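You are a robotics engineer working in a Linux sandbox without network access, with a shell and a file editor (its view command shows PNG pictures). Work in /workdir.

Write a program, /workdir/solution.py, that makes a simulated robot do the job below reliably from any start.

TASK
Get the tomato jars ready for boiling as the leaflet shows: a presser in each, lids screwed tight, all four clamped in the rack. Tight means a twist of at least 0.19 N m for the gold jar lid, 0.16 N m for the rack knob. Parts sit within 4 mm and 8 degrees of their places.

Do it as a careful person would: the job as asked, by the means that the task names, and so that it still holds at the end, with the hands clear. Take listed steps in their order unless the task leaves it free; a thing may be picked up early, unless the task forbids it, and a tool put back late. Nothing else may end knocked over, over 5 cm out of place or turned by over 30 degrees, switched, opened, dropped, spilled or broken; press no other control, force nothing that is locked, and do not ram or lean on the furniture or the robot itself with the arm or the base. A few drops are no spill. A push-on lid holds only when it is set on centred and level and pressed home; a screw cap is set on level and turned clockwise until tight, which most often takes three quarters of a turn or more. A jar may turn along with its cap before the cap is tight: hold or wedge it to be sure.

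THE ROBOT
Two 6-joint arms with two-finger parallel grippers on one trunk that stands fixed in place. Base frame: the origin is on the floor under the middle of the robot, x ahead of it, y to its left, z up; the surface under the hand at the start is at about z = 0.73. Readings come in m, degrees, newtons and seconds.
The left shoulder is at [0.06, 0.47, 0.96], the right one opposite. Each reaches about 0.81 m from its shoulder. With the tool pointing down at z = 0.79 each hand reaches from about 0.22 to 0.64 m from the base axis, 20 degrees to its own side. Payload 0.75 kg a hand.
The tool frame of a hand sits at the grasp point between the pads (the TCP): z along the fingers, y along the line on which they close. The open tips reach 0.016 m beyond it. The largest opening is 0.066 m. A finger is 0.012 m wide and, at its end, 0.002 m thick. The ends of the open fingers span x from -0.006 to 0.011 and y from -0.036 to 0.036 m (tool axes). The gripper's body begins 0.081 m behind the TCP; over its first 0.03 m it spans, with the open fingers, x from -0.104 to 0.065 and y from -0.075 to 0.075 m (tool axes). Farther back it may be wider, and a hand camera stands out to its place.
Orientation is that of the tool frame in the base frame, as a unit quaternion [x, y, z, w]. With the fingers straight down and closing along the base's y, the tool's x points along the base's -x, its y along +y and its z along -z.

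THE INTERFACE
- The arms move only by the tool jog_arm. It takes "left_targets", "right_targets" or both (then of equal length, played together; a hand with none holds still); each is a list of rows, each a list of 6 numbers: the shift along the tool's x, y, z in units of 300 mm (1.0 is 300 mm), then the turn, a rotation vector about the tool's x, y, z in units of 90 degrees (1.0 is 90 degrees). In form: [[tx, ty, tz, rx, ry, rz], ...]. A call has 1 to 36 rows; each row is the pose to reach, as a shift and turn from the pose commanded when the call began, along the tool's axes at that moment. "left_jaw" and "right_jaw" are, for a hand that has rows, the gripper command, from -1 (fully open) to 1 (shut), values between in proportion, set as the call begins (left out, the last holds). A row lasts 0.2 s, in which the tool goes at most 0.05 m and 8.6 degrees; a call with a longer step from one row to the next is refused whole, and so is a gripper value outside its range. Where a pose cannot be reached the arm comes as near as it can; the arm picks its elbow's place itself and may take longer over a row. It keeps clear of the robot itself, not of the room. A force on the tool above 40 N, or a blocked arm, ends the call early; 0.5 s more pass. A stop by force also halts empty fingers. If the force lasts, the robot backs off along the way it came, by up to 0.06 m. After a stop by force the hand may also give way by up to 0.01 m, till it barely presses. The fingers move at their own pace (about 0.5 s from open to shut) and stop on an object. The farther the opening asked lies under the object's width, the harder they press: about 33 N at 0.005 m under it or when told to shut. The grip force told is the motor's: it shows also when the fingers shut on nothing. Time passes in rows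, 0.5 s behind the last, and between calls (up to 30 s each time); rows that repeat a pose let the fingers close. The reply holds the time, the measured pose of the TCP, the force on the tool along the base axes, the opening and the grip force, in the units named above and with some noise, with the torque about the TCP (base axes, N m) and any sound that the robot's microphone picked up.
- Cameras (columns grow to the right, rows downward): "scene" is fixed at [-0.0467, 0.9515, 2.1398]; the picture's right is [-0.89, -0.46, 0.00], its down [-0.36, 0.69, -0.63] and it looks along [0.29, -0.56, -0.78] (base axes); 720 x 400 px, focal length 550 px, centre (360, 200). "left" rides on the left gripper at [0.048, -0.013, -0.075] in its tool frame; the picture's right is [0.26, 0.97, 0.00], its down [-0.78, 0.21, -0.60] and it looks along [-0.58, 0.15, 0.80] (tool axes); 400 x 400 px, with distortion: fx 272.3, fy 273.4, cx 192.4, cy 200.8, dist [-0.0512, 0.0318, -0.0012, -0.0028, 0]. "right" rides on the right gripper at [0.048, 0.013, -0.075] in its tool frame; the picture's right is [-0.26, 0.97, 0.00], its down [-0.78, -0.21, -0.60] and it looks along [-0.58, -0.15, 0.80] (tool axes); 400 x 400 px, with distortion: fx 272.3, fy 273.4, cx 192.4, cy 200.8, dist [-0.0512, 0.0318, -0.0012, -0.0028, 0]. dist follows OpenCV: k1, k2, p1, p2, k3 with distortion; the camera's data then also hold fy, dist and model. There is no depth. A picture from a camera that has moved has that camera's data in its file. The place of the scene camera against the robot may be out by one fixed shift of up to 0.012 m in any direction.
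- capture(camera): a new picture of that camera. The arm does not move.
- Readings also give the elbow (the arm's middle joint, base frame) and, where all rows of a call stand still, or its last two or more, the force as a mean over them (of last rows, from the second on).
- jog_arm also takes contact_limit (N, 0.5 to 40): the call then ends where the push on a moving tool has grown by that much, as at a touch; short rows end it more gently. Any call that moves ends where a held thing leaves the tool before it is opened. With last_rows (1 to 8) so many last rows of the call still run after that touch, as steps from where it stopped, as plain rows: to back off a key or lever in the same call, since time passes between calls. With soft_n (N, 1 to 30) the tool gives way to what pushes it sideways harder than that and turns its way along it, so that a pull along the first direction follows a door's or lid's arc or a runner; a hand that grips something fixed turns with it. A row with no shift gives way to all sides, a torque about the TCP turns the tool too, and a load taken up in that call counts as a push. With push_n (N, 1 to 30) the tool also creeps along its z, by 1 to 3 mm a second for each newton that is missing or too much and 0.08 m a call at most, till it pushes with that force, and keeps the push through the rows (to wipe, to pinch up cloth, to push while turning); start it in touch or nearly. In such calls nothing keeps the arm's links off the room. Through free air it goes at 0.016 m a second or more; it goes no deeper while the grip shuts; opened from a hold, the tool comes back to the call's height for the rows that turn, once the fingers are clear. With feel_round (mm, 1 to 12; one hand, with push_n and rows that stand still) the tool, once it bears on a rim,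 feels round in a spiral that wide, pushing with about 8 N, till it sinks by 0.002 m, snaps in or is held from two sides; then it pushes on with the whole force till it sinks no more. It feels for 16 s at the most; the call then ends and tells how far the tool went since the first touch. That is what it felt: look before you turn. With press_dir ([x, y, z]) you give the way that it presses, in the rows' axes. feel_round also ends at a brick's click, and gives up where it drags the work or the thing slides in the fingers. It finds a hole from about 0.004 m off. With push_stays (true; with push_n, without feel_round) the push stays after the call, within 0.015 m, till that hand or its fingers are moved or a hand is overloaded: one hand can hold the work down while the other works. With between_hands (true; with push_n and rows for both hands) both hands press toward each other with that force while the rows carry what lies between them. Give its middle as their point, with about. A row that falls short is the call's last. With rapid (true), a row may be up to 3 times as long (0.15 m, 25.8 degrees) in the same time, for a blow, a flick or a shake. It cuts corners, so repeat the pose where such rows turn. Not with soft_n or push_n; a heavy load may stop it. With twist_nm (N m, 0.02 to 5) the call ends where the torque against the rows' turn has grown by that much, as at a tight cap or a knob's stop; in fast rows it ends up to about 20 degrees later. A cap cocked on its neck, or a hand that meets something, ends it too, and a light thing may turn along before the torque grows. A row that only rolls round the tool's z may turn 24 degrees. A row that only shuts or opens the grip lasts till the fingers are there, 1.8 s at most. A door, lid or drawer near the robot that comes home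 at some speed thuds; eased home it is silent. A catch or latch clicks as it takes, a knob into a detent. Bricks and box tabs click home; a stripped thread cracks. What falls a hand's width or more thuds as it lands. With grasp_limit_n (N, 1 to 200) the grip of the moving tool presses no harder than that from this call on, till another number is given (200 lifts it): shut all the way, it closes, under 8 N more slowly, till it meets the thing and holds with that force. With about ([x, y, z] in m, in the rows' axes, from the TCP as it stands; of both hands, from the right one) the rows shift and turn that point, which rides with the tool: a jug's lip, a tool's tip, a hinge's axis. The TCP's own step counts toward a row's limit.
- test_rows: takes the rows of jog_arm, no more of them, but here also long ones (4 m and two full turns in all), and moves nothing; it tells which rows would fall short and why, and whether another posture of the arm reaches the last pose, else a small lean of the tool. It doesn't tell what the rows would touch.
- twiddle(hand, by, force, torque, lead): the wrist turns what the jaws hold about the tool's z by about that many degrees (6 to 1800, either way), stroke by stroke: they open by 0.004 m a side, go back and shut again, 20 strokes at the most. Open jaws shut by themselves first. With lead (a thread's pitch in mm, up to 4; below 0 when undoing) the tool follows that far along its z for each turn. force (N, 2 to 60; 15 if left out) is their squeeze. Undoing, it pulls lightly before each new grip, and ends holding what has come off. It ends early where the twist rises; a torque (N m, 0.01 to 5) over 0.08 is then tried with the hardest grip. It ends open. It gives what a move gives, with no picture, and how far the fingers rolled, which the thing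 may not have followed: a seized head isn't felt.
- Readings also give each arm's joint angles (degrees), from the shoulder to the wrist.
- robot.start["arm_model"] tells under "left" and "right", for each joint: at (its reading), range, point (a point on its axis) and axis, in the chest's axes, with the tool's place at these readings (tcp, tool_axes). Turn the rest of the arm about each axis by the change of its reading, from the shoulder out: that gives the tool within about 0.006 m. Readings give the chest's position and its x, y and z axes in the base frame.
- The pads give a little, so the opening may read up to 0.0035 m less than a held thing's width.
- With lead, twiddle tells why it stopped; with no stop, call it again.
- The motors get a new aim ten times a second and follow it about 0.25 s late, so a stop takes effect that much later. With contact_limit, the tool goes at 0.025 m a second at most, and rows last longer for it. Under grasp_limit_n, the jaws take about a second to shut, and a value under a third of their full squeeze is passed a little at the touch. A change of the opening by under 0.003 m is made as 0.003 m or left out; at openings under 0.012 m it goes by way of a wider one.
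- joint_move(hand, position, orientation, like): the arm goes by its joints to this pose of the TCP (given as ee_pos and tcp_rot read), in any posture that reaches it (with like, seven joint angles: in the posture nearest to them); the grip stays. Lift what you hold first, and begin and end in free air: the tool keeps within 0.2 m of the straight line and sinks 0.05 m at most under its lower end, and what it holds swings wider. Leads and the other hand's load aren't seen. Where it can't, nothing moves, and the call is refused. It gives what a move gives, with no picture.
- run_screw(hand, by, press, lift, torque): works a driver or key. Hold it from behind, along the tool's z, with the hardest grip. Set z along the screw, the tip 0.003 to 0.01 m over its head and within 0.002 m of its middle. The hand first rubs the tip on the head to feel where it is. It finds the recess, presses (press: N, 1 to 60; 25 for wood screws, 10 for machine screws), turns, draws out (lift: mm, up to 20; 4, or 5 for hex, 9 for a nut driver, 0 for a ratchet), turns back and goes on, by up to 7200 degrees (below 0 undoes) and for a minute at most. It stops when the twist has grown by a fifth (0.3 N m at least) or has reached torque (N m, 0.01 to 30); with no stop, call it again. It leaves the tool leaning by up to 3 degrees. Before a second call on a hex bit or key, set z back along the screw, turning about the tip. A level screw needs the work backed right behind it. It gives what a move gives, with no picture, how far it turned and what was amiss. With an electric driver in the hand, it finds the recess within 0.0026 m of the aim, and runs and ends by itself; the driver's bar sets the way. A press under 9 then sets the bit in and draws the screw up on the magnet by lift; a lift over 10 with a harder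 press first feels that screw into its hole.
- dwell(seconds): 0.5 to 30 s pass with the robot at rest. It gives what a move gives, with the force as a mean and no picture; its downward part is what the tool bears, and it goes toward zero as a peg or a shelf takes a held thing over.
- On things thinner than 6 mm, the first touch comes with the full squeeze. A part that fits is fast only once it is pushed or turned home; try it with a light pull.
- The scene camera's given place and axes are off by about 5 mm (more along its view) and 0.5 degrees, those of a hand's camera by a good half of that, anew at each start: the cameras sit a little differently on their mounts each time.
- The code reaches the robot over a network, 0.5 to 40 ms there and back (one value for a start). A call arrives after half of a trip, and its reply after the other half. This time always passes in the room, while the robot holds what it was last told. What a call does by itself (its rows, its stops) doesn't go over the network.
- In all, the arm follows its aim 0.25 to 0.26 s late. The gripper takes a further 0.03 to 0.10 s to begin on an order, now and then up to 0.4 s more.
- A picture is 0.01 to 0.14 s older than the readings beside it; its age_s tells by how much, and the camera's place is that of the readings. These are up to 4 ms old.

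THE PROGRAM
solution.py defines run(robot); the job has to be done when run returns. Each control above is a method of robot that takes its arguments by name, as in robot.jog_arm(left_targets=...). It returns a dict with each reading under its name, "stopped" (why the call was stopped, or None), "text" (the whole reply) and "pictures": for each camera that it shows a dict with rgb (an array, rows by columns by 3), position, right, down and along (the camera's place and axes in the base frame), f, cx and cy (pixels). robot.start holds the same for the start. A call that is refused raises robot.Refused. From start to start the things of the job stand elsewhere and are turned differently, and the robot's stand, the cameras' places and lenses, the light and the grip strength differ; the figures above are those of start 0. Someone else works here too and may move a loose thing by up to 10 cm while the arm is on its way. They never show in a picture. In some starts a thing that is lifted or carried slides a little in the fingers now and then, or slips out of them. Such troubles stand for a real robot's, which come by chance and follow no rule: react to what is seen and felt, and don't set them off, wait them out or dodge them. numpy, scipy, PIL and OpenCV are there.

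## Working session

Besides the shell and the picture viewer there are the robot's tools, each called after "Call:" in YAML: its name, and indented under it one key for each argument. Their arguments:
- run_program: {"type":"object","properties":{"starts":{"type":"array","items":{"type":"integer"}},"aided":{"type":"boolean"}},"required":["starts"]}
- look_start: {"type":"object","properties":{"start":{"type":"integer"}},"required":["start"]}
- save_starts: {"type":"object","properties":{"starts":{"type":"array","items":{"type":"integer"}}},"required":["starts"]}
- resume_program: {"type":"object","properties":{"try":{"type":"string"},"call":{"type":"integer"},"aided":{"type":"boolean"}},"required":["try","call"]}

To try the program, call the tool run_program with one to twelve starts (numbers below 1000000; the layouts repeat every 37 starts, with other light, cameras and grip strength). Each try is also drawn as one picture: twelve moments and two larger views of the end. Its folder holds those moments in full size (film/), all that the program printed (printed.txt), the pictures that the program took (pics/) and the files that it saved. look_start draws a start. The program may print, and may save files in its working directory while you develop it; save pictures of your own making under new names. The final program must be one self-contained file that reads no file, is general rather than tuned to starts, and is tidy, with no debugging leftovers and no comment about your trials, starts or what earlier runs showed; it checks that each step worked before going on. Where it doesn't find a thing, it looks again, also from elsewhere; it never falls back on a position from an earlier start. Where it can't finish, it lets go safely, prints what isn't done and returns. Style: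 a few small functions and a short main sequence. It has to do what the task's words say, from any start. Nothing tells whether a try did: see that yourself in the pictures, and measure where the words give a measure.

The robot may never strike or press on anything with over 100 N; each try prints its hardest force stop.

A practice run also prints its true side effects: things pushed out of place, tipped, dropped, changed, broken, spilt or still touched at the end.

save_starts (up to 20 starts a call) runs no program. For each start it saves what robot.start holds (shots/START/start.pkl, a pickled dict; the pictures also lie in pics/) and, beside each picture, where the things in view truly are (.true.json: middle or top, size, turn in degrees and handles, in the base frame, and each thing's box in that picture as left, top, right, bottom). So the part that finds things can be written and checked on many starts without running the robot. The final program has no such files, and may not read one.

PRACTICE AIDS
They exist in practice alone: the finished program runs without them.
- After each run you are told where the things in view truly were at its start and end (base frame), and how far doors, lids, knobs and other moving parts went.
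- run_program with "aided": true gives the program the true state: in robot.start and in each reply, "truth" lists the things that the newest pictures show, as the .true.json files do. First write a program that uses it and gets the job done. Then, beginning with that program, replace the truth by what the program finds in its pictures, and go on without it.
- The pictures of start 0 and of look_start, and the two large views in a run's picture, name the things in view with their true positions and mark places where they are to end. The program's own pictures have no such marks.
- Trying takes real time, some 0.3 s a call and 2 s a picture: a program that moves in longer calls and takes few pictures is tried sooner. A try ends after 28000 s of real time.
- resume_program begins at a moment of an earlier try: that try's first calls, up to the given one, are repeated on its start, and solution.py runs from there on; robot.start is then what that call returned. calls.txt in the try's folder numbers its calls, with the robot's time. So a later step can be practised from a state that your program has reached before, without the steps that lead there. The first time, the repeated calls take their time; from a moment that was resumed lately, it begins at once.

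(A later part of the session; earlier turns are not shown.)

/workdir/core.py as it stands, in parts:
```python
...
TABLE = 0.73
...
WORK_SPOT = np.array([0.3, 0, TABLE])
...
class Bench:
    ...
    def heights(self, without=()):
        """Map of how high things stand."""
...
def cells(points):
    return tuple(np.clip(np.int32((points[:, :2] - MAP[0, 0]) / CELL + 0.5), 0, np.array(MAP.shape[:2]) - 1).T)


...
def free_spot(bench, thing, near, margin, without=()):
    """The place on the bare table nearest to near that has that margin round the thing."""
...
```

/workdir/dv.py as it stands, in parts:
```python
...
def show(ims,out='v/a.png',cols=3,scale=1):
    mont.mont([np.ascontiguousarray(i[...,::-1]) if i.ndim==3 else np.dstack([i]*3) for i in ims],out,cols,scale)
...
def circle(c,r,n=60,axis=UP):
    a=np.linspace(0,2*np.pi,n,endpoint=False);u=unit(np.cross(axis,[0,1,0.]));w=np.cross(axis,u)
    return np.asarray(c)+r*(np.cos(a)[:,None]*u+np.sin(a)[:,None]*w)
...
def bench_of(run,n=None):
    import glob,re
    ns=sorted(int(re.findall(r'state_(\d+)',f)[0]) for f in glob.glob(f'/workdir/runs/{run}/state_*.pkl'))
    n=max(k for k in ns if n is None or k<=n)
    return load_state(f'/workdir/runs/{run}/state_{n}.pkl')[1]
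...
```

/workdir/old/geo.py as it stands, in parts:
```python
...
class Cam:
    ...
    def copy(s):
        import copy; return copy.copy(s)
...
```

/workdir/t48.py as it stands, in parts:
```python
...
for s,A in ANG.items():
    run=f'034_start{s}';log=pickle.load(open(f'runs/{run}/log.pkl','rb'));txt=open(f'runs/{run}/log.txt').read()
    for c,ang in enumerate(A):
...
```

```bash
cd /workdir && cat src/c_view.py src/d_rack.py src/e_things.py
```

```text
# ---------------------------------------------------------------- pictures

# Edges of a finger that stand out against the scene (mm, tool axes, y outward from the pad).
FINGER_EDGES = np.array([[[7.87, 1.0, 19.8], [13.99, 13.11, -9.38]],
                         [[-6.0, 1.3, 2.1], [-15.29, 3.9, -23.91]],
                         [[1.0, 0.0, 16.0], [6.6, 0.0, 16.0]]])
# Sections of a finger (z, x from and to, y from and to), and boxes round the rest of the hand.
FINGER_SECTIONS = np.array([[16.5, -2.5, 10, -0.5, 3], [-10, -11.5, 15, 1, 14.5],
                            [-30, -19, 20, 3, 22], [-48, -27, 27, 6, 29]])
FINGER_HULL = np.array([[x, y, z] for z, *sides in FINGER_SECTIONS for x in sides[:2] for y in sides[2:]])
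HAND_BLOCKS = [((31, -37, -106), (82, 37, -58)), ((-32, -80, -100), (32, 80, -70)),
               ((-118, -42, -160), (-30, 42, -80))]
COLOUR_AXES = np.array([[0.33, 0.33, 0.33], [1, -1, 0], [0.5, 0.5, -1]])


def camera_pose(picture):
    return measured_pose(picture["position"], [picture["right"], picture["down"], picture["along"]])


def on_finger(points, gap, side):
    return (np.asarray(points) / 1000 + [0, gap / 2, 0]) * [1, side, 1]


class View:
    """A picture of a hand's camera, with the means to measure in it."""

    def __init__(self, arm, picture):
        self.arm, self.gap, self.rgb = arm, arm.gap, picture["rgb"]
        self.matrix = np.array([[picture["f"], 0, picture["cx"]],
                                [0, picture.get("fy", picture["f"]), picture["cy"]], [0, 0, 1]])
        self.dist = np.array(picture.get("dist", np.zeros(5)), float)
        self.colours = cv2.GaussianBlur(np.float32(self.rgb @ COLOUR_AXES.T), (0, 0), 0.7)
        self.q = arm.solve(camera_pose(picture) @ np.linalg.inv(arm.given_mount), arm.q)
        self.place()

    def place(self):
        self.tool = self.arm.pose_at(self.q, self.arm.errors)
        self.camera = self.tool @ self.arm.mount(self.arm.errors)
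        fingers = [carry(self.tool, on_finger(FINGER_HULL, self.gap, side)) for side in (-1, 1)]
        self.free = cv2.erode(self.beside(fingers), np.ones((7, 7), np.uint8), borderValue=0)

    def beside(self, bodies):
        """Mask of the pixels that these clouds of points leave uncovered."""
        mask = np.ones(self.rgb.shape[:2], np.uint8)
        for points in bodies:
            cv2.fillConvexPoly(mask, cv2.convexHull(np.int32(np.clip(self.pixels(points), -9999, 9999))), 0)
        return mask

    def without(self, bodies):
        view = copy.copy(self)
        view.free = self.free & self.beside(bodies)
        return view

    def pixels(self, points, camera=None):
        camera = self.camera if camera is None else camera
        local = (points - camera[:3, 3]) @ camera[:3, :3]
        depth = np.maximum(local[..., 2], 1e-4)
        x, y = local[..., 0] / depth, local[..., 1] / depth
        r2 = np.minimum(x * x + y * y, 2)
        k1, k2, p1, p2, k3 = self.dist
        scale = 1 + r2 * (k1 + r2 * (k2 + r2 * k3))
        bent = np.stack([x * scale + 2 * p1 * x * y + p2 * (r2 + 2 * x * x),
                         y * scale + 2 * p2 * x * y + p1 * (r2 + 2 * y * y)], -1)
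        return bent * np.diag(self.matrix)[:2] + self.matrix[:2, 2]

    def rays(self, pixels, camera=None):
        camera = self.camera if camera is None else camera
        flat = cv2.undistortPoints(np.reshape(pixels, (-1, 1, 2)).astype(float), self.matrix, self.dist)
        return np.c_[flat[:, 0], np.ones(len(flat))] @ camera[:3, :3].T

    def at_height(self, pixels, z, camera=None):
        eye, rays = (self.camera if camera is None else camera)[:3, 3], self.rays(pixels, camera)
        return eye + rays * ((z - eye[2]) / rays[:, 2:])

    def sample(self, image, pixels, smooth=cv2.INTER_LINEAR):
        grid = np.clip(pixels, -9, 999).astype(np.float32)
        return cv2.remap(image, grid[..., 0], grid[..., 1], smooth)

    def sees(self, pixels):
        return self.sample(self.free, np.reshape(pixels, (1, -1, 2)), cv2.INTER_NEAREST)[0] > 0


def brightening(view, pixels, normals, reach):
    """Where the picture brightens most along each normal, and by how much."""
    steps = np.arange(-reach - 1, reach + 1.1, 0.5)
    grey = cv2.GaussianBlur(view.rgb.mean(2).astype(np.float32), (0, 0), 0.7)
    profiles = view.sample(grey, pixels[:, None] + steps[:, None] * normals[:, None], cv2.INTER_CUBIC)
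    slope = profiles[:, 2:] - profiles[:, :-2]
    best, each = slope[:, 1:-1].argmax(1) + 1, np.arange(len(slope))
    a, b, c = slope[each, best - 1], slope[each, best], slope[each, best + 1]
    offset = steps[best + 1] + np.clip(0.25 * (a - c) / np.minimum(a - 2 * b + c, -1e-6), -0.5, 0.5)
    return pixels + offset[:, None] * normals, b


def normals_of(curve):
    return unit(np.gradient(curve, axis=0)[:, ::-1] * [1, -1])


def finger_edges(view, reach):
    """Points on the fingers' edges, with where the picture shows them."""
    mount, found = view.arm.mount(view.arm.errors), []
    for side in (-1, 1):
        middle = view.pixels(on_finger([0, 8, -5], view.gap, side), mount)
        for (first, last), count in zip(FINGER_EDGES, (8, 8, 3)):
            points = on_finger(np.linspace(first, last, count), view.gap, side)
            pixels = view.pixels(points, mount)
            normals = normals_of(pixels)
            normals *= np.sign(np.sum((pixels - middle) * normals, 1))[:, None]
            seen, contrast = brightening(view, pixels, normals, reach)
            keep = (contrast > 8) & (np.abs(seen - 200) < 195 - reach).all(1)
            found.append(np.c_[points, seen, normals][keep])
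    return np.concatenate(found)


# ---------------------------------------------------------------- the rack as a gauge

RACK_FLOOR = TABLE + 0.008
HOLE_PITCH = 0.016
SAFE_HEIGHT = TABLE + 0.16
GAUGE_ANGLES = [(0, 0, 0), (-60, -15, 0), (-35, 10, 15), (0, 20, 0), (35, 10, -15), (60, -15, 0), (0, -25, 0)]
ERROR_SPREAD = np.array([1.5, 0.7, 0.7, 4, 2, 4] + [3] * 3 + [0.35] * 3 + [5, 0.6, 0.6])


def dark_dots(view, middle, half, step=0.0006):
    """Small dark spots at the height of the rack's floor."""
    line = np.arange(-half, half, step)
    xs, ys = np.meshgrid(middle[0] + line, middle[1] + line, indexing="ij")
    pixels = view.pixels(np.stack([xs, ys, np.full_like(xs, RACK_FLOOR)], -1))
    shade = np.log(np.abs(view.sample(view.rgb.mean(2).astype(np.float32), pixels, cv2.INTER_CUBIC)) + 10)
    width = 0.0014 / step
    xx, yy, xy = (ndimage.gaussian_filter(shade, width, order) * width ** 2
                  for order in ((2, 0), (0, 2), (1, 1)))
    both, weaker = xx + yy, (xx + yy) / 2 - np.hypot((xx - yy) / 2, xy)
    peaks = (both == ndimage.maximum_filter(both, 5)) & (weaker > 0.018)
    peaks &= view.sample(view.free, pixels, cv2.INTER_NEAREST) > 0
    i, j = np.nonzero(peaks[1:-1, 1:-1]) + np.ones((2, 1), int)
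    di, dj = ((a - c) / (2 * np.minimum(a - 2 * both[i, j] + c, -1e-9))
              for a, c in ((both[i - 1, j], both[i + 1, j]), (both[i, j - 1], both[i, j + 1])))
    return np.c_[xs[i, j] + di * step, ys[i, j] + dj * step]


def grow_grid(dots, seed, first_step):
    """Number the dots that form a square grid around the seed."""
    across = np.array([-first_step[1], first_step[0]])
    mapping = np.linalg.inv(np.vstack([np.c_[first_step, across, dots[seed]], [0, 0, 1]]))
    for radius in (1.5, 2.3, 3.2, 4.5, 6, 8, 11, 11):
        nodes = cv2.perspectiveTransform(dots[None], mapping)[0]
        off = np.linalg.norm(nodes - nodes.round(), axis=1)
        near = (off < (0.22 if radius < 3 else 0.12)) & (np.linalg.norm(nodes, axis=1) < radius)
        if near.sum() < 5 or np.linalg.matrix_rank(nodes[near].round() - nodes[near][0].round()) < 2:
            return None
        if near.sum() < 16:
            affine = np.linalg.lstsq(np.c_[dots[near], np.ones(near.sum())], nodes[near].round(), rcond=None)[0]
            mapping = np.vstack([affine.T, [0, 0, 1]])
        else:
            mapping = cv2.findHomography(dots[near], nodes[near].round())[0]
    near &= off < 0.07
    return dots[near], nodes[near].round()


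def hole_grid(dots):
    """The largest grid of dots with the pitch of the rack's holes."""
    best = np.zeros((0, 2)), np.zeros((0, 2))
    if len(dots) < 12:
        return best
    distances, neighbours = cKDTree(dots).query(dots, 5)
    for seed in np.argsort(np.abs(distances[:, 1:] - HOLE_PITCH).max(1))[:10]:
        grid = grow_grid(dots, seed, dots[neighbours[seed, 1]] - dots[seed])
        if grid and len(grid[0]) > len(best[0]):
            best = grid
    return best


def rack_frame(x, y, yaw):
    return pose([x, y, TABLE], turn([0, 0, yaw]))


def sight_rack(view, middle, half=0.15):
    """The camera's pose over the rack by the holes in its floor, and whether the
    holes seen leave no doubt about which is the middle one."""
    dots, nodes = hole_grid(dark_dots(view, middle, half))
    if len(dots) < 22:
        return None, False
    shifts = np.array([(i, j) for i in range(-6, 7) for j in range(-6, 7)])
    squares = np.sum((nodes - shifts[:, None]) ** 2, 2)
    inside = (squares > 0) & (squares <= 29)
    counts = inside.sum(1)
    best, second = np.argsort(-counts)[:2]
    sure = counts[best] - counts[second] >= 2
    if not sure:
        centre = cv2.perspectiveTransform(np.array([[middle[:2]]]), cv2.findHomography(dots, nodes)[0])[0]
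        best = np.argmin(np.linalg.norm(shifts - centre, axis=1) + 9 * (counts < counts.max() - 1))
    holes = np.c_[(nodes - shifts[best]) * HOLE_PITCH, np.full(len(nodes), RACK_FLOOR - TABLE)][inside[best]]
    pixels = view.pixels(np.c_[dots, np.full(len(dots), RACK_FLOOR)])[inside[best]]
    _, angles, shift = cv2.solvePnP(holes, pixels, view.matrix, view.dist)
    over = np.linalg.inv(pose(shift[:, 0], turn(np.degrees(angles[:, 0]))))
    quarter = np.round(heading((view.camera @ np.linalg.inv(over))[:3, 0]) / 90)
    return pose(rotation=turn([0, 0, 90 * quarter])) @ over, sure


def calibrate(arm, sightings, fingers):
    """Fit the arm's errors to its sightings of the rack and of its own fingers; returns the rack."""
    def misfit(x):
        errors, mount, rack = x[:15], arm.mount(x[:15]), rack_frame(x[15] / 1000, x[16] / 1000, x[17])
        misses = np.array([difference(arm.pose_at(view.q, errors) @ mount @ np.linalg.inv(over), rack)
                           for view, over in sightings])
        misses[:, 5] = (misses[:, 5] + 45) % 90 - 45
        off = np.sum((sightings[0][0].pixels(fingers[:, :3], mount) - fingers[:, 3:5]) * fingers[:, 5:], 1)
        return np.r_[errors / ERROR_SPREAD, np.ravel(misses / [2e-4, 2e-4, 3e-4, 0.08, 0.08, 0.05]), off / 0.25]

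    view, over = sightings[-1]
    view.place()
    rack = view.camera @ np.linalg.inv(over)
    x = np.r_[arm.errors, rack[:2, 3] * 1000, heading(rack[:3, 0])]
    x = least_squares(misfit, x, loss="soft_l1", f_scale=2, x_scale="jac", max_nfev=25).x
    arm.errors = x[:15]
    return rack_frame(x[15] / 1000, x[16] / 1000, x[17])


def viewpoint(arm, target, rotation, distance):
    """Tool pose that shows target at that distance, between the open fingers."""
    mount = arm.mount(arm.errors)
    sight = unit(mount[:3, :3] @ [0, -0.24, 1] * [1, 0, 1])
    return pose(target - rotation @ (mount[:3, 3] * [1, 0, 1] + sight * distance), rotation)


def look_at(arm, target, swing=0, lean=0, side=0, distance=0.27):
    """Take a picture from as near the viewpoint asked for as the arm gets, clear of everything."""
    bearing = heading(target - arm.shoulder)
    for more in sorted(range(-40, 60, 5), key=abs):
        rotation = pointing(bearing + swing * (1 - max(more, 0) / 90), lean + more, side)
        goals = (viewpoint(arm, target, rotation, distance + back) for back in np.arange(0, 0.5, 0.01))
        goal = next((goal for goal in goals if goal[2, 3] > SAFE_HEIGHT), None)
        if goal is not None and arm.reaches(goal):
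            arm.move(goal, within=0.02, gap=FULL_GAP)
            return arm.look()
    raise Trouble(f"the {arm.name} arm cannot look there")


def spot_rack(arm):
    """Look about for the bare rack and tell where its middle is."""
    for x, y in (0.48, 0), (0.48, 0.12), (0.48, -0.12), (0.36, 0), (0.6, 0):
        aim = np.array([x, y, TABLE])
        view = look_at(arm, aim, distance=0.36)
        over, _ = sight_rack(view, aim, 0.25)
        if over is not None:
            return np.r_[(view.camera @ np.linalg.inv(over))[:2, 3], TABLE]
    raise Trouble("the rack is nowhere to be seen")


def gauge_rack(arm):
    """View the bare rack from several angles, calibrate the arm on it and return its frame."""
    middle, views, sightings = spot_rack(arm), [], []
    for angles in GAUGE_ANGLES:
        views.append(look_at(arm, middle, *angles))
        over, sure = sight_rack(views[-1], middle)
        if sure:
            sightings.append((views[-1], over))
            middle = np.r_[(views[-1].camera @ np.linalg.inv(over))[:2, 3], TABLE]
    if len(sightings) < 5:
        raise Trouble("the rack could not be measured")
    blend, arm.table_tone = copy.copy(views[0]), table_tone(views)
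    blend.rgb = np.mean([view.rgb for view in views], 0)
    for reach in (24, 12, 6, 3, 2):
        rack = calibrate(arm, sightings, finger_edges(blend, reach))
    for view, over in sightings:
        view.place()
        if apart((view.camera @ np.linalg.inv(over))[:3, 3], rack[:3, 3]) > 0.004:
            arm.errors = np.zeros(15)
            raise Trouble("the rack moved while it was measured")
    return rack


def agree(arms, racks):
    """Turn each arm's frame about its waist so that both see the rack at the same place."""
    levers = [np.cross(UP, rack[:3, 3] - arm.shoulder)[:2] for arm, rack in zip(arms, racks)]
    angles = np.linalg.solve(np.c_[levers[0], -levers[1]], (racks[1] - racks[0])[:2, 3])
    for arm, angle in zip(arms, angles):
        rotation = turn(UP * np.degrees(angle))
        change = pose(arm.shoulder - rotation @ arm.shoulder, rotation)
        arm.frame = change @ arm.frame
    return change @ racks[1]


# ---------------------------------------------------------------- the loose things

@dataclass(frozen=True)
class Kind:
    """A kind of round thing. Heights count from its foot, along its axis."""
    name: str
    body: tuple         # radius and top of the cylinders that it is made of, the widest first
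    rings: tuple        # radius and height (or heights, far and near) of the circles that show on it
    colour: tuple       # log red/green, log blue/green and log green, against the table's
    spread: tuple       # of that colour
    width: float        # of the part that is gripped
    grip_height: float  # of the middle of the grip
    grip_depth: float   # of that point along the fingers
    lean: float         # how far the hand may lean as it puts the thing in its seat
    entry: float = 0    # height of its foot over the table where it meets its seat
    seat: float = 0     # and where it comes to rest
    wall: float = 0     # how far a wall of its colour shows below the first circle

    @property
    def radius(self):
        return self.body[0][0]

    @property
    def height(self):
        return self.body[-1][1]


RACK = Kind("rack", ((0.102, 0.008), (0.097, 0.032), (0.005, 0.127)), ((0.102, 0.008),),
            (0.13, 0.09, -0.1), (0.08, 0.08, 0.6), 0.008, 0.097, 0.006, 48)
JAR = Kind("jar", ((0.0285, 0.064), (0.025, 0.082)), ((0.0265, 0.059), (0.022, 0.0823)),
           (0.95, -0.25, -1.1), (0.3, 0.35, 0.9), 0.057, 0.055, 0.009, 48, 0.032, 0.0075, wall=0.056)
PRESSER = Kind("presser", ((0.02, 0.003), (0.006, 0.017)), ((0.0201, 0.003, 0.0015), (0.0057, 0.017)),
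               (0.13, 0.065, 0.25), (0.08, 0.08, 0.4), 0.012, 0.012, 0.0105, 24, 0.089, 0.068)
LID = Kind("lid", ((0.028, 0.012),), ((0.0281, 0.0108),),
           (0.32, -0.8, -0.4), (0.2, 0.35, 1.0), 0.056, 0.0075, 0.011, 24, 0.089, 0.083)
PLATE = Kind("clamp plate", ((0.058, 0.003), (0.012, 0.021)), ((0.0581, 0.003), (0.0043, 0.021)),
             (0.13, 0.09, -0.05), (0.08, 0.08, 0.5), 0.024, 0.014, 0.009, 32, 0.127, 0.091)
KNOB = Kind("knob", ((0.018, 0.02),), ((0.0176, 0.02), (0.0176, 0.02, 0.004), (0.0041, 0.02)),
            (0.13, 0.11, -1.0), (0.11, 0.14, 0.7), 0.035, 0.012, 0.009, 24, 0.127, 0.12)

CELL = 0.002
MAP = np.stack(np.meshgrid(np.arange(0.14, 0.82, CELL), np.arange(-0.62, 0.62, CELL), indexing="ij"), -1)


def ring(count):
    angles = np.linspace(0, 2 * np.pi, count, endpoint=False)
    return np.c_[np.cos(angles), np.sin(angles), np.zeros(count)]


def tones(view):
    red, green, blue = np.log(cv2.GaussianBlur(view.rgb.astype(np.float32), (0, 0), 1) + 4).transpose(2, 0, 1)
    return np.dstack([red - green, blue - green, green])


def table_tone(views):
    """The colour of the table, which is the greenest thing in the views."""
    seen = np.concatenate([tones(view)[view.free > 0] for view in views])
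    seen = seen[seen[:, 2] > 4.3]
    return np.median(seen[seen[:, 0] < np.percentile(seen[:, 0], 8) + 0.05], 0)


def likeness(view, kind):
    """How well each pixel's colour suits that kind, from 0 to 1."""
    squares = np.sum(((tones(view) - view.arm.table_tone - kind.colour) / kind.spread) ** 2, 2)
    return (1 / (1 + squares ** 3)).astype(np.float32)


def disc(radius):
    line = np.arange(-int(radius / CELL), int(radius / CELL) + 1) * CELL
    return np.uint8(np.hypot(line, line[:, None]) <= radius)


def map_at(height):
    return np.dstack([MAP, np.full(MAP.shape[:2], height)])


def standing_out(view, kind):
    """For each place on the map: how much a disc of that kind's size and colour stands out
    from its surroundings there, and how well the view shows the place."""
    radius, top = kind.rings[0][:2]
    like, scores, shown = likeness(view, kind), [], 1
    inner, middle, outer = (np.float32(disc(each)) for each in (0.85 * radius, radius + 0.004, radius + 0.012))
    for height in {top, top - kind.wall}:
        pixels = view.pixels(map_at(TABLE + 0.005 + height))
        free = view.sample(view.free, pixels, cv2.INTER_NEAREST).astype(np.float32)
        both = np.dstack([view.sample(like, pixels) * free, free])
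        inside = cv2.filter2D(both, -1, inner)
        around = cv2.filter2D(both, -1, outer) - cv2.filter2D(both, -1, middle)
        scores.append(inside[..., 0] / (inside[..., 1] + 1) - around[..., 0] / (np.abs(around[..., 1]) + 1))
        shown = np.minimum(shown, (inside[..., 1] + around[..., 1]) / (inner.sum() + outer.sum() - middle.sum()))
    steep = unit(view.camera[:3, 3] - map_at(TABLE))[..., 2]
    return np.mean(scores, 0), np.clip(2.5 * shown - 1.5, 0, 1) * np.clip(3 * steep - 1.5, 0, 1)


def candidates(views, kind, least=0.4):
    """Places where the views show something like that kind, the likeliest first."""
    scores, weights = np.array([standing_out(view, kind) for view in views]).swapaxes(0, 1)
    merged = (scores * weights).sum(0) / (weights.sum(0) + 0.1)
    merged = cv2.GaussianBlur(merged, (0, 0), 1.5)
    places = []
    while merged.max() > least:
        best = MAP[np.unravel_index(merged.argmax(), merged.shape)]
        places.append(np.r_[best, TABLE + 0.005])
        merged[np.linalg.norm(MAP - best, axis=2) < 1.8 * kind.radius] = 0
    return places


def contour(kind, place, view):
    """Points on the thing's visible edges, and the edges' directions, in its own axes."""
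    eye, points, tangents = carry(np.linalg.inv(place), view.camera[:3, 3]), [], []
    for radius, *heights in kind.rings:
        spokes = ring(int(24 + 1600 * radius))
        points.append(spokes * radius + np.where(spokes @ eye > radius, heights[-1], heights[0])[:, None] * UP)
        tangents.append(np.cross(UP, spokes))
    radius, top = kind.rings[0][:2]
    if kind.wall and np.hypot(*eye[:2]) > 1.5 * radius:
        heights = (top - np.arange(0.004, kind.wall, 0.004))[:, None] * UP
        for side in (-1, 1):
            angle = heading(eye) + side * np.degrees(np.arccos(radius / np.hypot(*eye[:2])))
            points.append(turn(UP * angle)[:, 0] * radius + heights)
            tangents.append(np.tile(side * UP, (len(heights), 1)))
    return np.concatenate(points), np.concatenate(tangents)


def edges(view, kind, place, reach):
    """Points of the contour, their normals in the picture, the strongest change of colour
    within reach pixels of each, and its strength."""
    points, tangents = contour(kind, place, view)
    pixels = view.pixels(carry(place, points))
    normals = unit((view.pixels(carry(place, points + 1e-4 * tangents)) - pixels)[:, ::-1] * [1, -1])
    free = view.sees(pixels + reach * normals) & view.sees(pixels - reach * normals)
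    steps = np.arange(-reach - 1.5, reach + 1.6, 0.5)
    profiles = view.sample(view.colours, pixels[:, None] + steps[:, None] * normals[:, None], cv2.INTER_CUBIC)
    slope = np.linalg.norm(profiles[:, 4:] - profiles[:, :-4], axis=2)
    best = (np.sqrt(slope) * np.exp(-0.3 * (steps[2:-2] / reach) ** 2))[:, 1:-1].argmax(1) + 1
    a, b, c = (slope[np.arange(len(slope)), best + k] for k in (-1, 0, 1))
    offset = steps[best + 2] + np.clip(0.25 * (a - c) / np.minimum(a - 2 * b + c, -1e-6), -0.5, 0.5)
    return points[free], normals[free], (pixels + offset[:, None] * normals)[free], b[free]


def fit(kind, views, guess, spread, axes=np.eye(3), starts=1):
    """Fit a thing's pose to its edges in the views. spread tells how far the guess may be off:
    three shifts (mm) and two turns (degrees) about the grip's middle, in the given axes.
    Returns the pose and the share of the contour that the pictures bear out."""
    middle, spread = carry(guess, UP * kind.grip_height), np.r_[spread, 0.1]

    def placed(x):
        rotation = turn(axes @ [x[3], x[4], 0])
        return pose(middle - rotation @ middle + axes @ x[:3] / 1000, rotation) @ guess

    def misses(x, found):
        place = placed(x)
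        return np.concatenate([np.sum((view.pixels(carry(place, points)) - seen) * normals, 1) + x[5]
                               for view, (points, normals, seen, _) in zip(views, found)])

    def settle(x, reaches):
        for reach in reaches:
            found = [edges(view, kind, placed(x), reach) for view in views]
            strength, miss = np.concatenate([each[3] for each in found]), misses(x, found)
            slopes = np.array([misses(x + 0.01 * step, found) - miss for step in np.eye(6)]) / 0.01
            for _ in range(4):
                trust = np.clip(strength / 15, 0, 1) / (1 + (miss / (0.25 * reach)) ** 2) / max(0.7, 0.3 * reach) ** 2
                step = -np.linalg.solve(slopes * trust @ slopes.T + np.diag(spread ** -2),
                                        slopes * trust @ miss + x / spread ** 2)
                x, miss = x + step, miss + step @ slopes
        borne = np.clip(strength / 6 - 0.4, 0, 1) * np.exp(-0.5 * miss ** 2)
        return x, borne.sum() / max(len(borne), 30 * len(views[:2]))

    tries = [settle(np.zeros(6), (4, 2, 2, 2))] + [
        settle(x * spread * (n > 0), (10, 7, 4, 2, 2))
        for n, x in enumerate(np.random.default_rng(0).normal(size=(starts, 6)))]
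    x, support = max(tries, key=lambda each: each[1] - 0.005 * np.sum((each[0] / spread) ** 2))
    return placed(x), support
```

```bash
cd /workdir && cat src/f_bench.py src/dev.py build.py ed.py lg.py tr.py ang.py; df -h /workdir | tail -1; du -sh runs
```

```text
# ---------------------------------------------------------------- what stands where

CUPS = np.array([(1, -1, 0), (-1, -1, 0), (1, 1, 0), (-1, 1, 0)]) * 0.046
PARTS = {PLATE: 1, JAR: 4, LID: 4, KNOB: 1, PRESSER: 4}
SURVEY = [(0.23, 0.04), (0.48, 0.15), (0.68, 0.15), (0.68, 0.4), (0.48, 0.4), (0.28, 0.33)]
WORK_SPOT = np.array([0.3, 0, TABLE])
BOARD_TOP, BOARD_COLOUR = TABLE + 0.008, (0.365, -0.2)
CLUTTER_TOP = TABLE + 0.075
PLINTH_FRONT, PLINTH_TOP = 0.185, TABLE + 0.105
ON_TABLE, UNMOVED, IN_RACK = (6, 6, 5, 12, 12), (2, 2, 0.5, 0.5, 0.5), (1.5, 1.5, 2, 3, 3)


@dataclass(eq=False)
class Thing:
    kind: Kind
    place: np.ndarray

    @property
    def foot(self):
        return self.place[:3, 3]

    @property
    def tilt(self):
        return np.degrees(np.arccos(min(self.place[2, 2], 1)))

    @property
    def points(self):
        return carry(self.place, body_points(self.kind))


class Bench:
    """The arms and all that they know of the table."""

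    def __init__(self, robot):
        self.arms = Arm(robot, "left"), Arm(robot, "right")
        self.rack, self.ground, self.rack_views = None, None, (None, None)
        self.loose, self.packed = [], {}

    def other(self, arm):
        return self.arms[arm is self.arms[0]]

    def arm_for(self, point):
        """The arm nearer to that point, once the other is out of its way."""
        arm = min(self.arms, key=lambda arm: apart(arm.shoulder, point))
        park(self.other(arm))
        return arm

    def seat(self, kind, cup):
        """Where a thing of that kind belongs, over that cup or (None) on the post."""
        if (JAR, cup) in self.packed:
            middle = self.packed[JAR, cup].foot
        else:
            middle = self.rack.foot if cup is None else carry(self.rack.place, CUPS[cup])
        return np.r_[middle[:2], TABLE + kind.seat]

    @property
    def stowed(self):
        """All that is in the rack, sitting right or not."""
        return [*self.packed.values(),
                *(thing for thing in self.loose if apart(thing.foot, self.rack.foot) < RACK.radius)]

    def shift_rack(self, place):
        change = place @ np.linalg.inv(self.rack.place)
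        for thing in *self.stowed, self.rack:
            thing.place = change @ thing.place

    def heights(self, without=()):
        """Map of how high things stand."""
        heights = self.ground.copy()
        for thing in self.rack, *self.packed.values(), *self.loose:
            if thing not in without:
                np.maximum.at(heights, cells(thing.points), thing.points[:, 2])
        return cv2.morphologyEx(heights, cv2.MORPH_CLOSE, disc(CELL))


def cells(points):
    return tuple(np.clip(np.int32((points[:, :2] - MAP[0, 0]) / CELL + 0.5), 0, np.array(MAP.shape[:2]) - 1).T)


def block(low, high, step):
    lines = [np.linspace(a, b, int(np.ceil((b - a) / step)) + 1) for a, b in zip(low, high)]
    return np.stack(np.meshgrid(*lines), -1).reshape(-1, 3)


@cache
def body_points(kind):
    parts = []
    for radius, top in kind.body:
        flat = block((-radius, -radius, 0), (radius, radius, 0), CELL)
        flat = flat[np.hypot(*flat.T[:2]) <= radius]
        parts += [flat + UP * height for height in np.linspace(0, top, 4)]
    return np.concatenate(parts)


@cache
def hand_points(gap):
    """Points that fill the fingers, the camera and the gripper's body (tool axes)."""
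    parts = [block(low, high, 7) / 1000 for low, high in HAND_BLOCKS]
    for z in np.arange(16, -76, -4):
        x0, x1, y0, y1 = (np.interp(-z, -FINGER_SECTIONS[:, 0], column) for column in FINGER_SECTIONS.T[1:])
        parts += [on_finger(block((x0, y0, z), (x1, y1, z), 5), gap, side) for side in (-1, 1)]
    return np.concatenate(parts)


def park(arm):
    """Wait at the side, with the work spot in view."""
    goal = viewpoint(arm, WORK_SPOT, pointing(90 * arm.mirror, 25), 0.46)
    if np.abs(difference(goal, arm.pose) / [1, 1, 1, 500, 500, 500]).max() > 0.03:
        if arm.pose[2, 3] < SAFE_HEIGHT:
            arm.rise(SAFE_HEIGHT)
        arm.move(goal, within=0.02, gap=FULL_GAP)


def calibrate_arms(bench):
    racks = []
    for arm in bench.arms:
        park(bench.other(arm))
        racks.append(gauge_rack(arm))
    park(bench.arms[1])
    if apart(spot_rack(bench.arms[0]), racks[0][:3, 3]) > 0.006:
        raise Trouble("the rack moved while it was measured")
    bench.rack = Thing(RACK, agree(bench.arms, racks))


def fit_rim(bench, views, shift=0, spread=(4, 4, 0.3, 0.1, 0.1)):
    """Fit the part of the rack's rim that the things in it do not hide, that far from its last place."""
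    hiding = [thing.points[::5] + shift for thing in bench.stowed]
    return fit(RACK, [view.without(hiding) for view in views], pose(bench.rack.foot + shift), spread)


def measure_rack(bench, views, wide=False):
    """Find the rack by its rim and its turn by its holes; tell whether the views show it."""
    place, support = fit_rim(bench, views)
    if support < 0.5 and wide:
        place, support = max((fit_rim(bench, views, shift) for shift in block((-0.12, -0.12, 0), (0.12, 0.12, 0), 0.015)),
                             key=lambda each: each[1])
    log("rack", place[:2, 3] * 1000, round(support, 2))
    if support < 0.5:
        return False
    dots = np.concatenate([dark_dots(view, place[:3, 3], RACK.radius) for view in views]) - place[:2, 3]
    nodes = dots[np.hypot(*dots.T) < 5.5 * HOLE_PITCH] @ [1, 1j] / HOLE_PITCH
    yaws = heading(bench.rack.place[:3, 0]) + np.arange(-45, 45, 0.2)
    turned = np.exp(-1j * np.radians(yaws))[:, None] * nodes
    hits = np.exp(-np.abs(turned - turned.round()) ** 2 / 0.08 ** 2).sum(1)
    bench.shift_rack(rack_frame(*place[:2, 3], yaws[hits.argmax() if hits.max() > 8 else len(yaws) // 2]))
    return True


def inspect_rack(bench, arm):
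    """Look closely at the rack, and farther round if it is gone from its place. Returns the views."""
    for _ in range(3):
        views = [look_at(arm, bench.rack.foot + 0.04 * UP, swing, lean, distance=0.22)
                 for swing, lean in ((35, 10), (-35, -5))]
        if measure_rack(bench, views):
            return views
        measure_rack(bench, [look_at(arm, bench.rack.foot, swing, distance=0.36) for swing in (-40, 0, 40)], True)
    raise Trouble("the rack could not be found again")


def ground_heights(views, things):
    """Map of the bare table, the boards, the robot's plinth and whatever else stands about."""
    def shown(colour, height):
        seen = np.zeros(MAP.shape[:2], bool)
        for view in views:
            off = np.linalg.norm((tones(view) - view.arm.table_tone)[..., :2] - colour, axis=2)
            mask = cv2.morphologyEx(np.uint8(off < 0.065) & view.free, cv2.MORPH_OPEN, np.ones((5, 5)))
            seen |= view.sample(mask, view.pixels(map_at(height)), cv2.INTER_NEAREST) > 0
        return seen

    bare, board = shown((0, 0), TABLE), shown(BOARD_COLOUR, BOARD_TOP)
    clutter = ~bare & ~board
    for thing in things:
        distances = np.linalg.norm(MAP - thing.foot[:2], axis=2)
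        clutter &= distances > thing.kind.radius + 0.02
        bare |= (distances < RACK.radius) & (thing.kind is RACK)
    nearest = ndimage.distance_transform_edt(~bare & ~board, return_distances=False, return_indices=True)
    heights = np.where(board[tuple(nearest)], BOARD_TOP, TABLE).astype(np.float32)
    clutter = cv2.dilate(cv2.morphologyEx(np.uint8(clutter), cv2.MORPH_OPEN, disc(0.022)), disc(0.008))
    heights[clutter > 0] = CLUTTER_TOP
    heights[MAP[..., 0] < PLINTH_FRONT] = PLINTH_TOP
    return heights


def find(views, kind, known):
    """Things of that kind that the views show beside the known things, the surest first."""
    found = []
    for spot in candidates(views, kind, 0.3)[:16]:
        rim = spot + UP * kind.rings[0][1] + kind.radius * ring(8)
        showing = [view for view in views if view.sees(view.pixels(rim)).mean() > 0.6
                   and unit(view.camera[:3, 3] - spot)[2] > 0.55]
        if showing and all(apart(spot, thing.foot) > thing.kind.radius + kind.radius / 2 for thing in known):
            found.append(fit(kind, showing, pose(spot), (4, 4, 4, 6, 6), starts=4))
    return [Thing(kind, place) for place, support in sorted(found, key=lambda each: -each[1]) if support > 0.55]


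def survey(bench):
    """Look over the whole table and note the rack and the parts that are not yet in it."""
    views = []
    for arm in bench.arms:
        park(bench.other(arm))
        views += [look_at(arm, np.array([x, -arm.mirror * y, TABLE]), lean=-10, distance=0.36) for x, y in SURVEY]
    measure_rack(bench, views, True)
    bench.loose = [thing for thing in bench.loose if apart(thing.foot, bench.rack.foot) < RACK.radius]
    for kind, count in PARTS.items():
        known = sum(thing.kind is kind for thing in (*bench.packed.values(), *bench.loose))
        bench.loose += find(views, kind, [bench.rack, *bench.loose])[:count - known]
    bench.ground = ground_heights(views, [bench.rack, *bench.loose])
    log("survey", [(t.kind.name[0], *np.int32(t.foot[:2] * 1000).tolist()) for t in bench.loose])


def refit(thing, views, spread, starts=1, least=0.5):
    """Correct the thing's pose by the views; tell whether they show it."""
    place, support = fit(thing.kind, views, thing.place, spread, starts=starts)
    log("  fit", thing.kind.name, place[:3, 3] * 1000, round(Thing(thing.kind, place).tilt, 1), round(support, 2))
    if support > least:
        thing.place = place
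    return support > least


def examine(arm, thing):
    """Measure a loose thing from close by."""
    aim = carry(thing.place, UP * thing.kind.height / 2)
    views = [look_at(arm, aim, swing, lean, distance=0.15) for swing, lean in ((30, 15), (-30, -10))]
    if not refit(thing, views, ON_TABLE, starts=16):
        raise Trouble(f"a {thing.kind.name} is no longer where it was")
    if thing.tilt > 35:
        raise Trouble(f"a {thing.kind.name} has fallen over")
    if thing.tilt < 3:
        middle = carry(thing.place, UP * thing.kind.rings[0][1])
        thing.place = pose(middle - UP * thing.kind.rings[0][1])
# ======== dev harness
import pickle, time, traceback
np.set_printoptions(precision=2, suppress=True, linewidth=200)
def zip_reply(r):
    r = dict(r); r['pictures'] = {k: dict(p, rgb=cv2.imencode('.png', p['rgb'])[1]) for k, p in r.get('pictures', {}).items()}; return r
def unzip_reply(r):
    r = dict(r); r['pictures'] = {k: dict(p, rgb=cv2.imdecode(p['rgb'], 1)) for k, p in r.get('pictures', {}).items()}; return r
class TapeEnd(BaseException): pass
class Tape:
    """Logs all calls; replays the first `upto` calls of an earlier log."""
    def __init__(s, robot, replay=None, upto=10**9):
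        s.live = robot; s.log = []; s.old = []
        if replay:
            s.old = pickle.load(open(f'/workdir/runs/{replay}/log.pkl', 'rb'))[:upto + 1]
            s.start = unzip_reply(s.old[0][2])
        else: s.start = robot.start
        s.log.append(('start', {}, zip_reply(s.start)))
        s.Refused = robot.Refused if robot else type('Refused', (Exception,), {})
        s.last = s.start; s.truth = s.start.get('truth')
    def __getattr__(s, name):
        def call(**kw):
            n = len(s.log)
            if n < len(s.old):
                if s.old[n][0] != name: raise TapeEnd(f'replay differs at {n}: {s.old[n][0]} / {name}')
                r = unzip_reply(s.old[n][2]); s.log.append(s.old[n])
            else:
                if s.live is None: raise TapeEnd('end')
                r = getattr(s.live, name)(**kw); s.log.append((name, kw, zip_reply(r)))
            s.last = r
            if r.get('pictures') and 'truth' in r: s.truth = r['truth']
            return r
        return call
    @property
    def n(s): return len(s.log) - 1
    def save(s):
        if s.live is not None: pickle.dump(s.log, open('log.pkl', 'wb'))
def truths(tape, name): return [t for t in tape.truth if t['name'] == name]
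TAPE=[None];BASE=[0]
def log(*a):
    if TAPE[0] and TAPE[0].live is not None:
        with open('log.txt','a') as f: print(TAPE[0].n+BASE[0],*a,file=f)
    else: print(*a)
A0=[0]
def dev_angle(arm,first=False):
    if not TAPE[0].truth: return ''
    TAPE[0].capture(camera='left' if arm.name=='right' else 'right');T=TAPE[0].truth;p=arm.pose[:3,3]
    try:
        f=lambda n:min((t for t in T if t['name']==n),key=lambda t:apart(t['centre'],p))
        l,j=f('gold jar lid'),f('small tomato jar')
        a=(j['yaw']-l['yaw']) if apart(l['centre'],p)<.04>apart(j['centre'],p) else np.nan
        if first: A0[0]=a
        return 'angle %.0f jar %.0f'%((a-A0[0]-180)%360+180,j['yaw'])
    except Exception as e: return repr(e)
def lid_angles(T):
    L=[t for t in T if t['name']=='gold jar lid' and t['centre'][2]>0.8];J=[t for t in T if t['name']=='small tomato jar']
    key=lambda t:(t['centre'][1]>np.mean([l['centre'][1] for l in L]),t['centre'][0]<np.mean([l['centre'][0] for l in L]))
    if len(L)==4==len(J): return np.array([(j['yaw']-l['yaw'])%360 for l,j in zip(sorted(L,key=key),sorted(J,key=key))])
KINDS={k.name:k for k in(RACK,JAR,PRESSER,LID,PLATE,KNOB)}
def dump_state(obj,path):
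    class P(pickle.Pickler):
        def persistent_id(s,o): return 'tape' if isinstance(o,Tape) else o.name if isinstance(o,Kind) else None
    with open(path,'wb') as f: P(f).dump(obj)
def load_state(path,tape=None):
    class U(pickle.Unpickler):
        def persistent_load(s,i): return tape if i=='tape' else KINDS[i]
        def find_class(s,m,n): return globals()[n] if n in('Bench','Arm','View','Thing') else super().find_class(m,n)
    return U(open(path,'rb')).load()
def do_steps(bench,steps,first=0):
    tape=TAPE[0]
    for i,(name,step,*details) in enumerate(steps):
        if i<first: continue
        t0=time.time()
        if not achieve(bench,step,*details):
            print('Not done:',name);break
        if tape.live is not None: dump_state((i+1,bench),f'state_{tape.n+BASE[0]}.pkl')
        log('done',name,'%.0fs'%(time.time()-t0))
        if STOP and name==STOP: break
    for arm in bench.arms: park(arm)
def run(robot):
    import sys,types
    m=types.ModuleType('solution');m.__dict__.update(globals());sys.modules['solution']=m
    for c in(Bench,Arm,View,Thing): c.__module__='solution'
    tape=TAPE[0]=Tape(robot,*REPLAY)
    try:
        if RESUME:
            first,bench=load_state(f'/workdir/runs/{RESUME[0]}/state_{RESUME[1]}.pkl',tape);BASE[0]=RESUME[1]
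            for a in bench.arms: a.running_torque=a.running_torque or np.inf
            do_steps(bench,job_steps(),first)
        else: main(tape)
    except (Exception, TapeEnd): traceback.print_exc(file=sys.stdout)
    finally: tape.save()
import sys,glob
# build.py [go [resume=RUN:N] [stop=NAME] [exp=FILE]]
core=''.join(open(f).read() for f in sorted(glob.glob('/workdir/src/[a-z]_*.py')))
dev=open('/workdir/src/dev.py').read()
open('/workdir/core.py','w').write(core+'REPLAY=();RESUME=();STOP=None\n'+dev)
if len(sys.argv)>1:
    o=dict(a.split('=') for a in sys.argv[2:])
    res=(o['resume'].split(':')[0],int(o['resume'].split(':')[1])) if 'resume' in o else ()
    open('/workdir/solution.py','w').write(core+f'REPLAY=();RESUME={res!r};STOP={o.get("stop")!r}\n'+dev+(open(o['exp']).read() if 'exp' in o else ''))
def sub(p,*pairs):
    s=open(p).read()
    for a,b in zip(pairs[::2],pairs[1::2]):
        assert s.count(a)==1,(p,a,s.count(a));s=s.replace(a,b)
    open(p,'w').write(s)
def between(p,a,b,new):
    s=open(p).read();i=s.index(a);j=s.index(b,i+1);open(p,'w').write(s[:i]+new+s[j:])
from core import *
import sys
log=pickle.load(open(f'runs/{sys.argv[1]}/log.pkl','rb'));base=int(sys.argv[4]) if len(sys.argv)>4 else 0
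for i in range(int(sys.argv[2])-base,min(int(sys.argv[3])+1-base,len(log))):
    n,kw,r=log[i]
    if n=='capture': print(i+base,n,kw['camera']);continue
    h='left' if 'left_targets' in kw or kw.get('hand')=='left' else 'right'
    extra=[l[:50] for l in r['text'].split('\n') if not l.startswith(('stops so','left_','right_','right joints','left joints','chest','time'))]
    f=lambda v,k,d=0:' '.join(f'{x*k:.{d}f}' for x in v)
    print(i+base,h[0],len(kw.get(h+'_targets',[])),*[f'{k[-6:]}={v:.2f}' for k,v in kw.items() if 'targets' not in k and not isinstance(v,(list,str))],'|',f(r[h+'_ee_pos'],1000,1),'|',f(np.array(r[h+'_joint angles'])[JOINTS],1),'|',round(r[h+'_finger_gap']*1000,1),'|',f(r[h+'_ft_force'],1),'|',r[h+'_torque'][2],*extra)
# tr.py RUN : changes of true positions seen in the log
from core import *
import sys
log=pickle.load(open(f'runs/{sys.argv[1]}/log.pkl','rb'));base=int(sys.argv[2]) if len(sys.argv)>2 else 0
seen={}
for i,(n,k,r) in enumerate(log):
    if not r.get('pictures'): continue
    for t in r.get('truth',[]):
        c=np.array(t['centre']);L=seen.setdefault(t['name'],[])
        if not any(np.linalg.norm(c-p)<0.002 for p in L):
            L.append(c)
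            if i>0 and (len(sys.argv)<4 or sys.argv[3] in t['name']): print(i+base,t['name'],c*1000,t.get('yaw'))
# ang.py RUN... : how far each lid was turned on its jar
from core import *
import sys
for run in sys.argv[1:]:
    log=pickle.load(open(f'runs/{run}/log.pkl','rb'));H={};rack=None
    for i,(n,k,r) in enumerate(log):
        if not r.get('pictures') or 'truth' not in r: continue
        T=r['truth']
        for t in T:
            if t['name']=='boiling rack': rack=t['centre']
        for l in T:
            if l['name']=='gold jar lid' and 0.81<l['centre'][2]<0.8205 and 'yaw' in l:
                for j in T:
                    if j['name']=='small tomato jar' and apart(j['centre'],l['centre'])<0.003 and 'yaw' in j:
                        key=2*int(l['centre'][1]>rack[1])+int(l['centre'][0]<rack[0])
                        e=(round(l['centre'][2]*1000),(j['yaw']-l['yaw'])%360);L=H.setdefault(key,[])
                        if not L or L[-1][1:]!=e: L.append((i,*e))
    print(run,{k:(int((L[-1][2]-[e for e in L if e[1]>=819][-1][2]-180)%360+180),L[-1][1]) for k,L in sorted(H.items()) if any(e[1]>=819 for e in L)})
/dev/vda        252G  3.4G   78G   5% /
1.9G	runs
```

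```bash
cd /workdir && cat dv.py; ls runs | tail -30; ls runs/034_start1; ls shots | head -50
```

```text
from core import *
import core,mont
def show(ims,out='v/a.png',cols=3,scale=1):
    mont.mont([np.ascontiguousarray(i[...,::-1]) if i.ndim==3 else np.dstack([i]*3) for i in ims],out,cols,scale)
def replay(run,exp,upto=10**9,fn='main',quiet=True):
    """re-run an experiment on its log; returns all Views (call number, view, truth)"""
    import io,contextlib
    views=[];old=Arm.look
    def look(s):
        v=old(s);v.n=s.robot.n;v.truth=s.robot.truth;views.append(v);return v
    Arm.look=look
    g=dict(vars(core));exec(open(exp).read(),g);t=Tape(None,run,upto)
    with contextlib.redirect_stdout(io.StringIO() if quiet else __import__('sys').stdout):
        try: g[fn](t)
        except TapeEnd as e: print(e)
    Arm.look=old
    return views
def circle(c,r,n=60,axis=UP):
    a=np.linspace(0,2*np.pi,n,endpoint=False);u=unit(np.cross(axis,[0,1,0.]));w=np.cross(axis,u)
    return np.asarray(c)+r*(np.cos(a)[:,None]*u+np.sin(a)[:,None]*w)
def draw(v,curves,k=2,box=None,cam=None,col=(255,255,0),gain=1):
    im=cv2.resize(np.clip(v.rgb*float(gain),0,255).astype(np.uint8),None,fx=k,fy=k,interpolation=cv2.INTER_CUBIC)
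    for c in curves:
        for u in v.pixels(c,cam):
            if np.abs(u).max()<2000: cv2.circle(im,tuple(np.int32(np.round((u+.5)*k-.5))),0 if k<3 else 1,col,-1)
    if box is not None:
        u=np.int32(np.clip(v.pixels(np.array(box[0],float),cam),box[1],400-box[1]))
        im=im[(u[1]-box[1])*k:(u[1]+box[1])*k,(u[0]-box[1])*k:(u[0]+box[1])*k]
    return im
def views_of(run,state):
    """all hand views in a run's log, with the arms' calibration from a saved state (run, n)"""
    log=pickle.load(open(f'/workdir/runs/{run}/log.pkl','rb'));arms={}
    for d in pickle.load(open(f'/workdir/runs/{state[0]}/state_{state[1]}.pkl','rb')):
        a=Arm.__new__(Arm);a.__dict__.update(d);arms[a.name]=a
    out={}
    for i,(n,k,r) in enumerate(log):
        if 'left_ee_pos' in r:
            for a in arms.values(): a.read(r)
        if n=='capture' and k['camera'] in arms:
            r=unzip_reply(r);v=View(arms[k['camera']],r['pictures'][k['camera']]);v.truth=r.get('truth');v.n=i;out[i]=v
    return out
def bench_of(run,n=None):
    import glob,re
    ns=sorted(int(re.findall(r'state_(\d+)',f)[0]) for f in glob.glob(f'/workdir/runs/{run}/state_*.pkl'))
    n=max(k for k in ns if n is None or k<=n)
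    return load_state(f'/workdir/runs/{run}/state_{n}.pkl')[1]
def views(run,bench=None,base=0,a=0,b=10**9):
    """hand views of a run (keys: absolute call numbers), with the calibration of a bench"""
    bench=bench or bench_of(run);arms={x.name:copy.copy(x) for x in bench.arms};out={}
    for i,(n,k,r) in enumerate(pickle.load(open(f'/workdir/runs/{run}/log.pkl','rb'))):
        if not a-3<=i+base<=b: continue
        if 'left_ee_pos' in r:
            for x in arms.values(): x.read(r)
        if n=='capture' and k['camera'] in arms and i+base>=a:
            r=unzip_reply(r);v=View(arms[k['camera']],r['pictures'][k['camera']]);v.truth=r.get('truth');v.n=i+base;out[i+base]=v
    return out
021_start0
022_start0
023_start0
024_start1
024_start12
024_start17
024_start23
024_start3
024_start5
024_start6
024_start8
025_start0
026_start0
027_start0
028_start0
029_start0
030_start0
031_start0
032_start0
033_start0
034_start1
034_start12
034_start14
034_start17
034_start23
034_start3
034_start5
034_start8
035_start5
036_start5
calls.txt
film
film.png
log.pkl
log.txt
pics
printed.txt
solution.py
state_169.pkl
state_204.pkl
state_228.pkl
state_264.pkl
state_37.pkl
state_62.pkl
0
1
10
11
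12
13
14
15
16
17
18
19
2
20
21
22
23
24
25
26
3
4
5
6
7
8
9
```

```bash
cd /workdir && cat > t53.py <<'E'
from dv import *
import glob,re
ims=[]
for s in (1,3,5,8,12,14,17,23):
    run=f'034_start{s}'
    ns=sorted(int(re.findall(r'state_(\d+)',f)[0]) for f in glob.glob(f'runs/{run}/state_*.pkl'))
    b=bench_of(run,ns[1]);h=b.heights()
    im=cv2.applyColorMap(np.uint8(np.clip(np.sqrt(np.maximum(h-TABLE,0)/0.13),0,1)*255),cv2.COLORMAP_JET)[...,::-1].copy()
    spot=free_spot(b,b.rack,WORK_SPOT,0.005,b.loose);c=cells(spot[None])
    cv2.circle(im,(int(c[1][0]),int(c[0][0])),51,(255,255,255),1)
    im=im[::-1,::-1].copy();cv2.putText(im,str(s),(5,25),0,1,(255,255,255),2);ims.append(im)
    print(s,b.rack.foot,spot)
show(ims,cols=3)
E
python t53.py
```

```text
1 [ 0.52 -0.    0.73] [0.3  0.   0.73]
3 [0.46 0.02 0.73] [0.3  0.   0.73]
5 [ 0.51 -0.09  0.73] [0.3  0.   0.73]
8 [ 0.54 -0.04  0.73] [0.3  0.   0.73]
12 [0.48 0.   0.73] [0.3  0.   0.73]
14 [ 0.54 -0.04  0.73] [0.3  0.   0.73]
17 [0.49 0.01 0.73] [0.3  0.   0.73]
23 [0.55 0.01 0.73] [0.3  0.   0.73]
```

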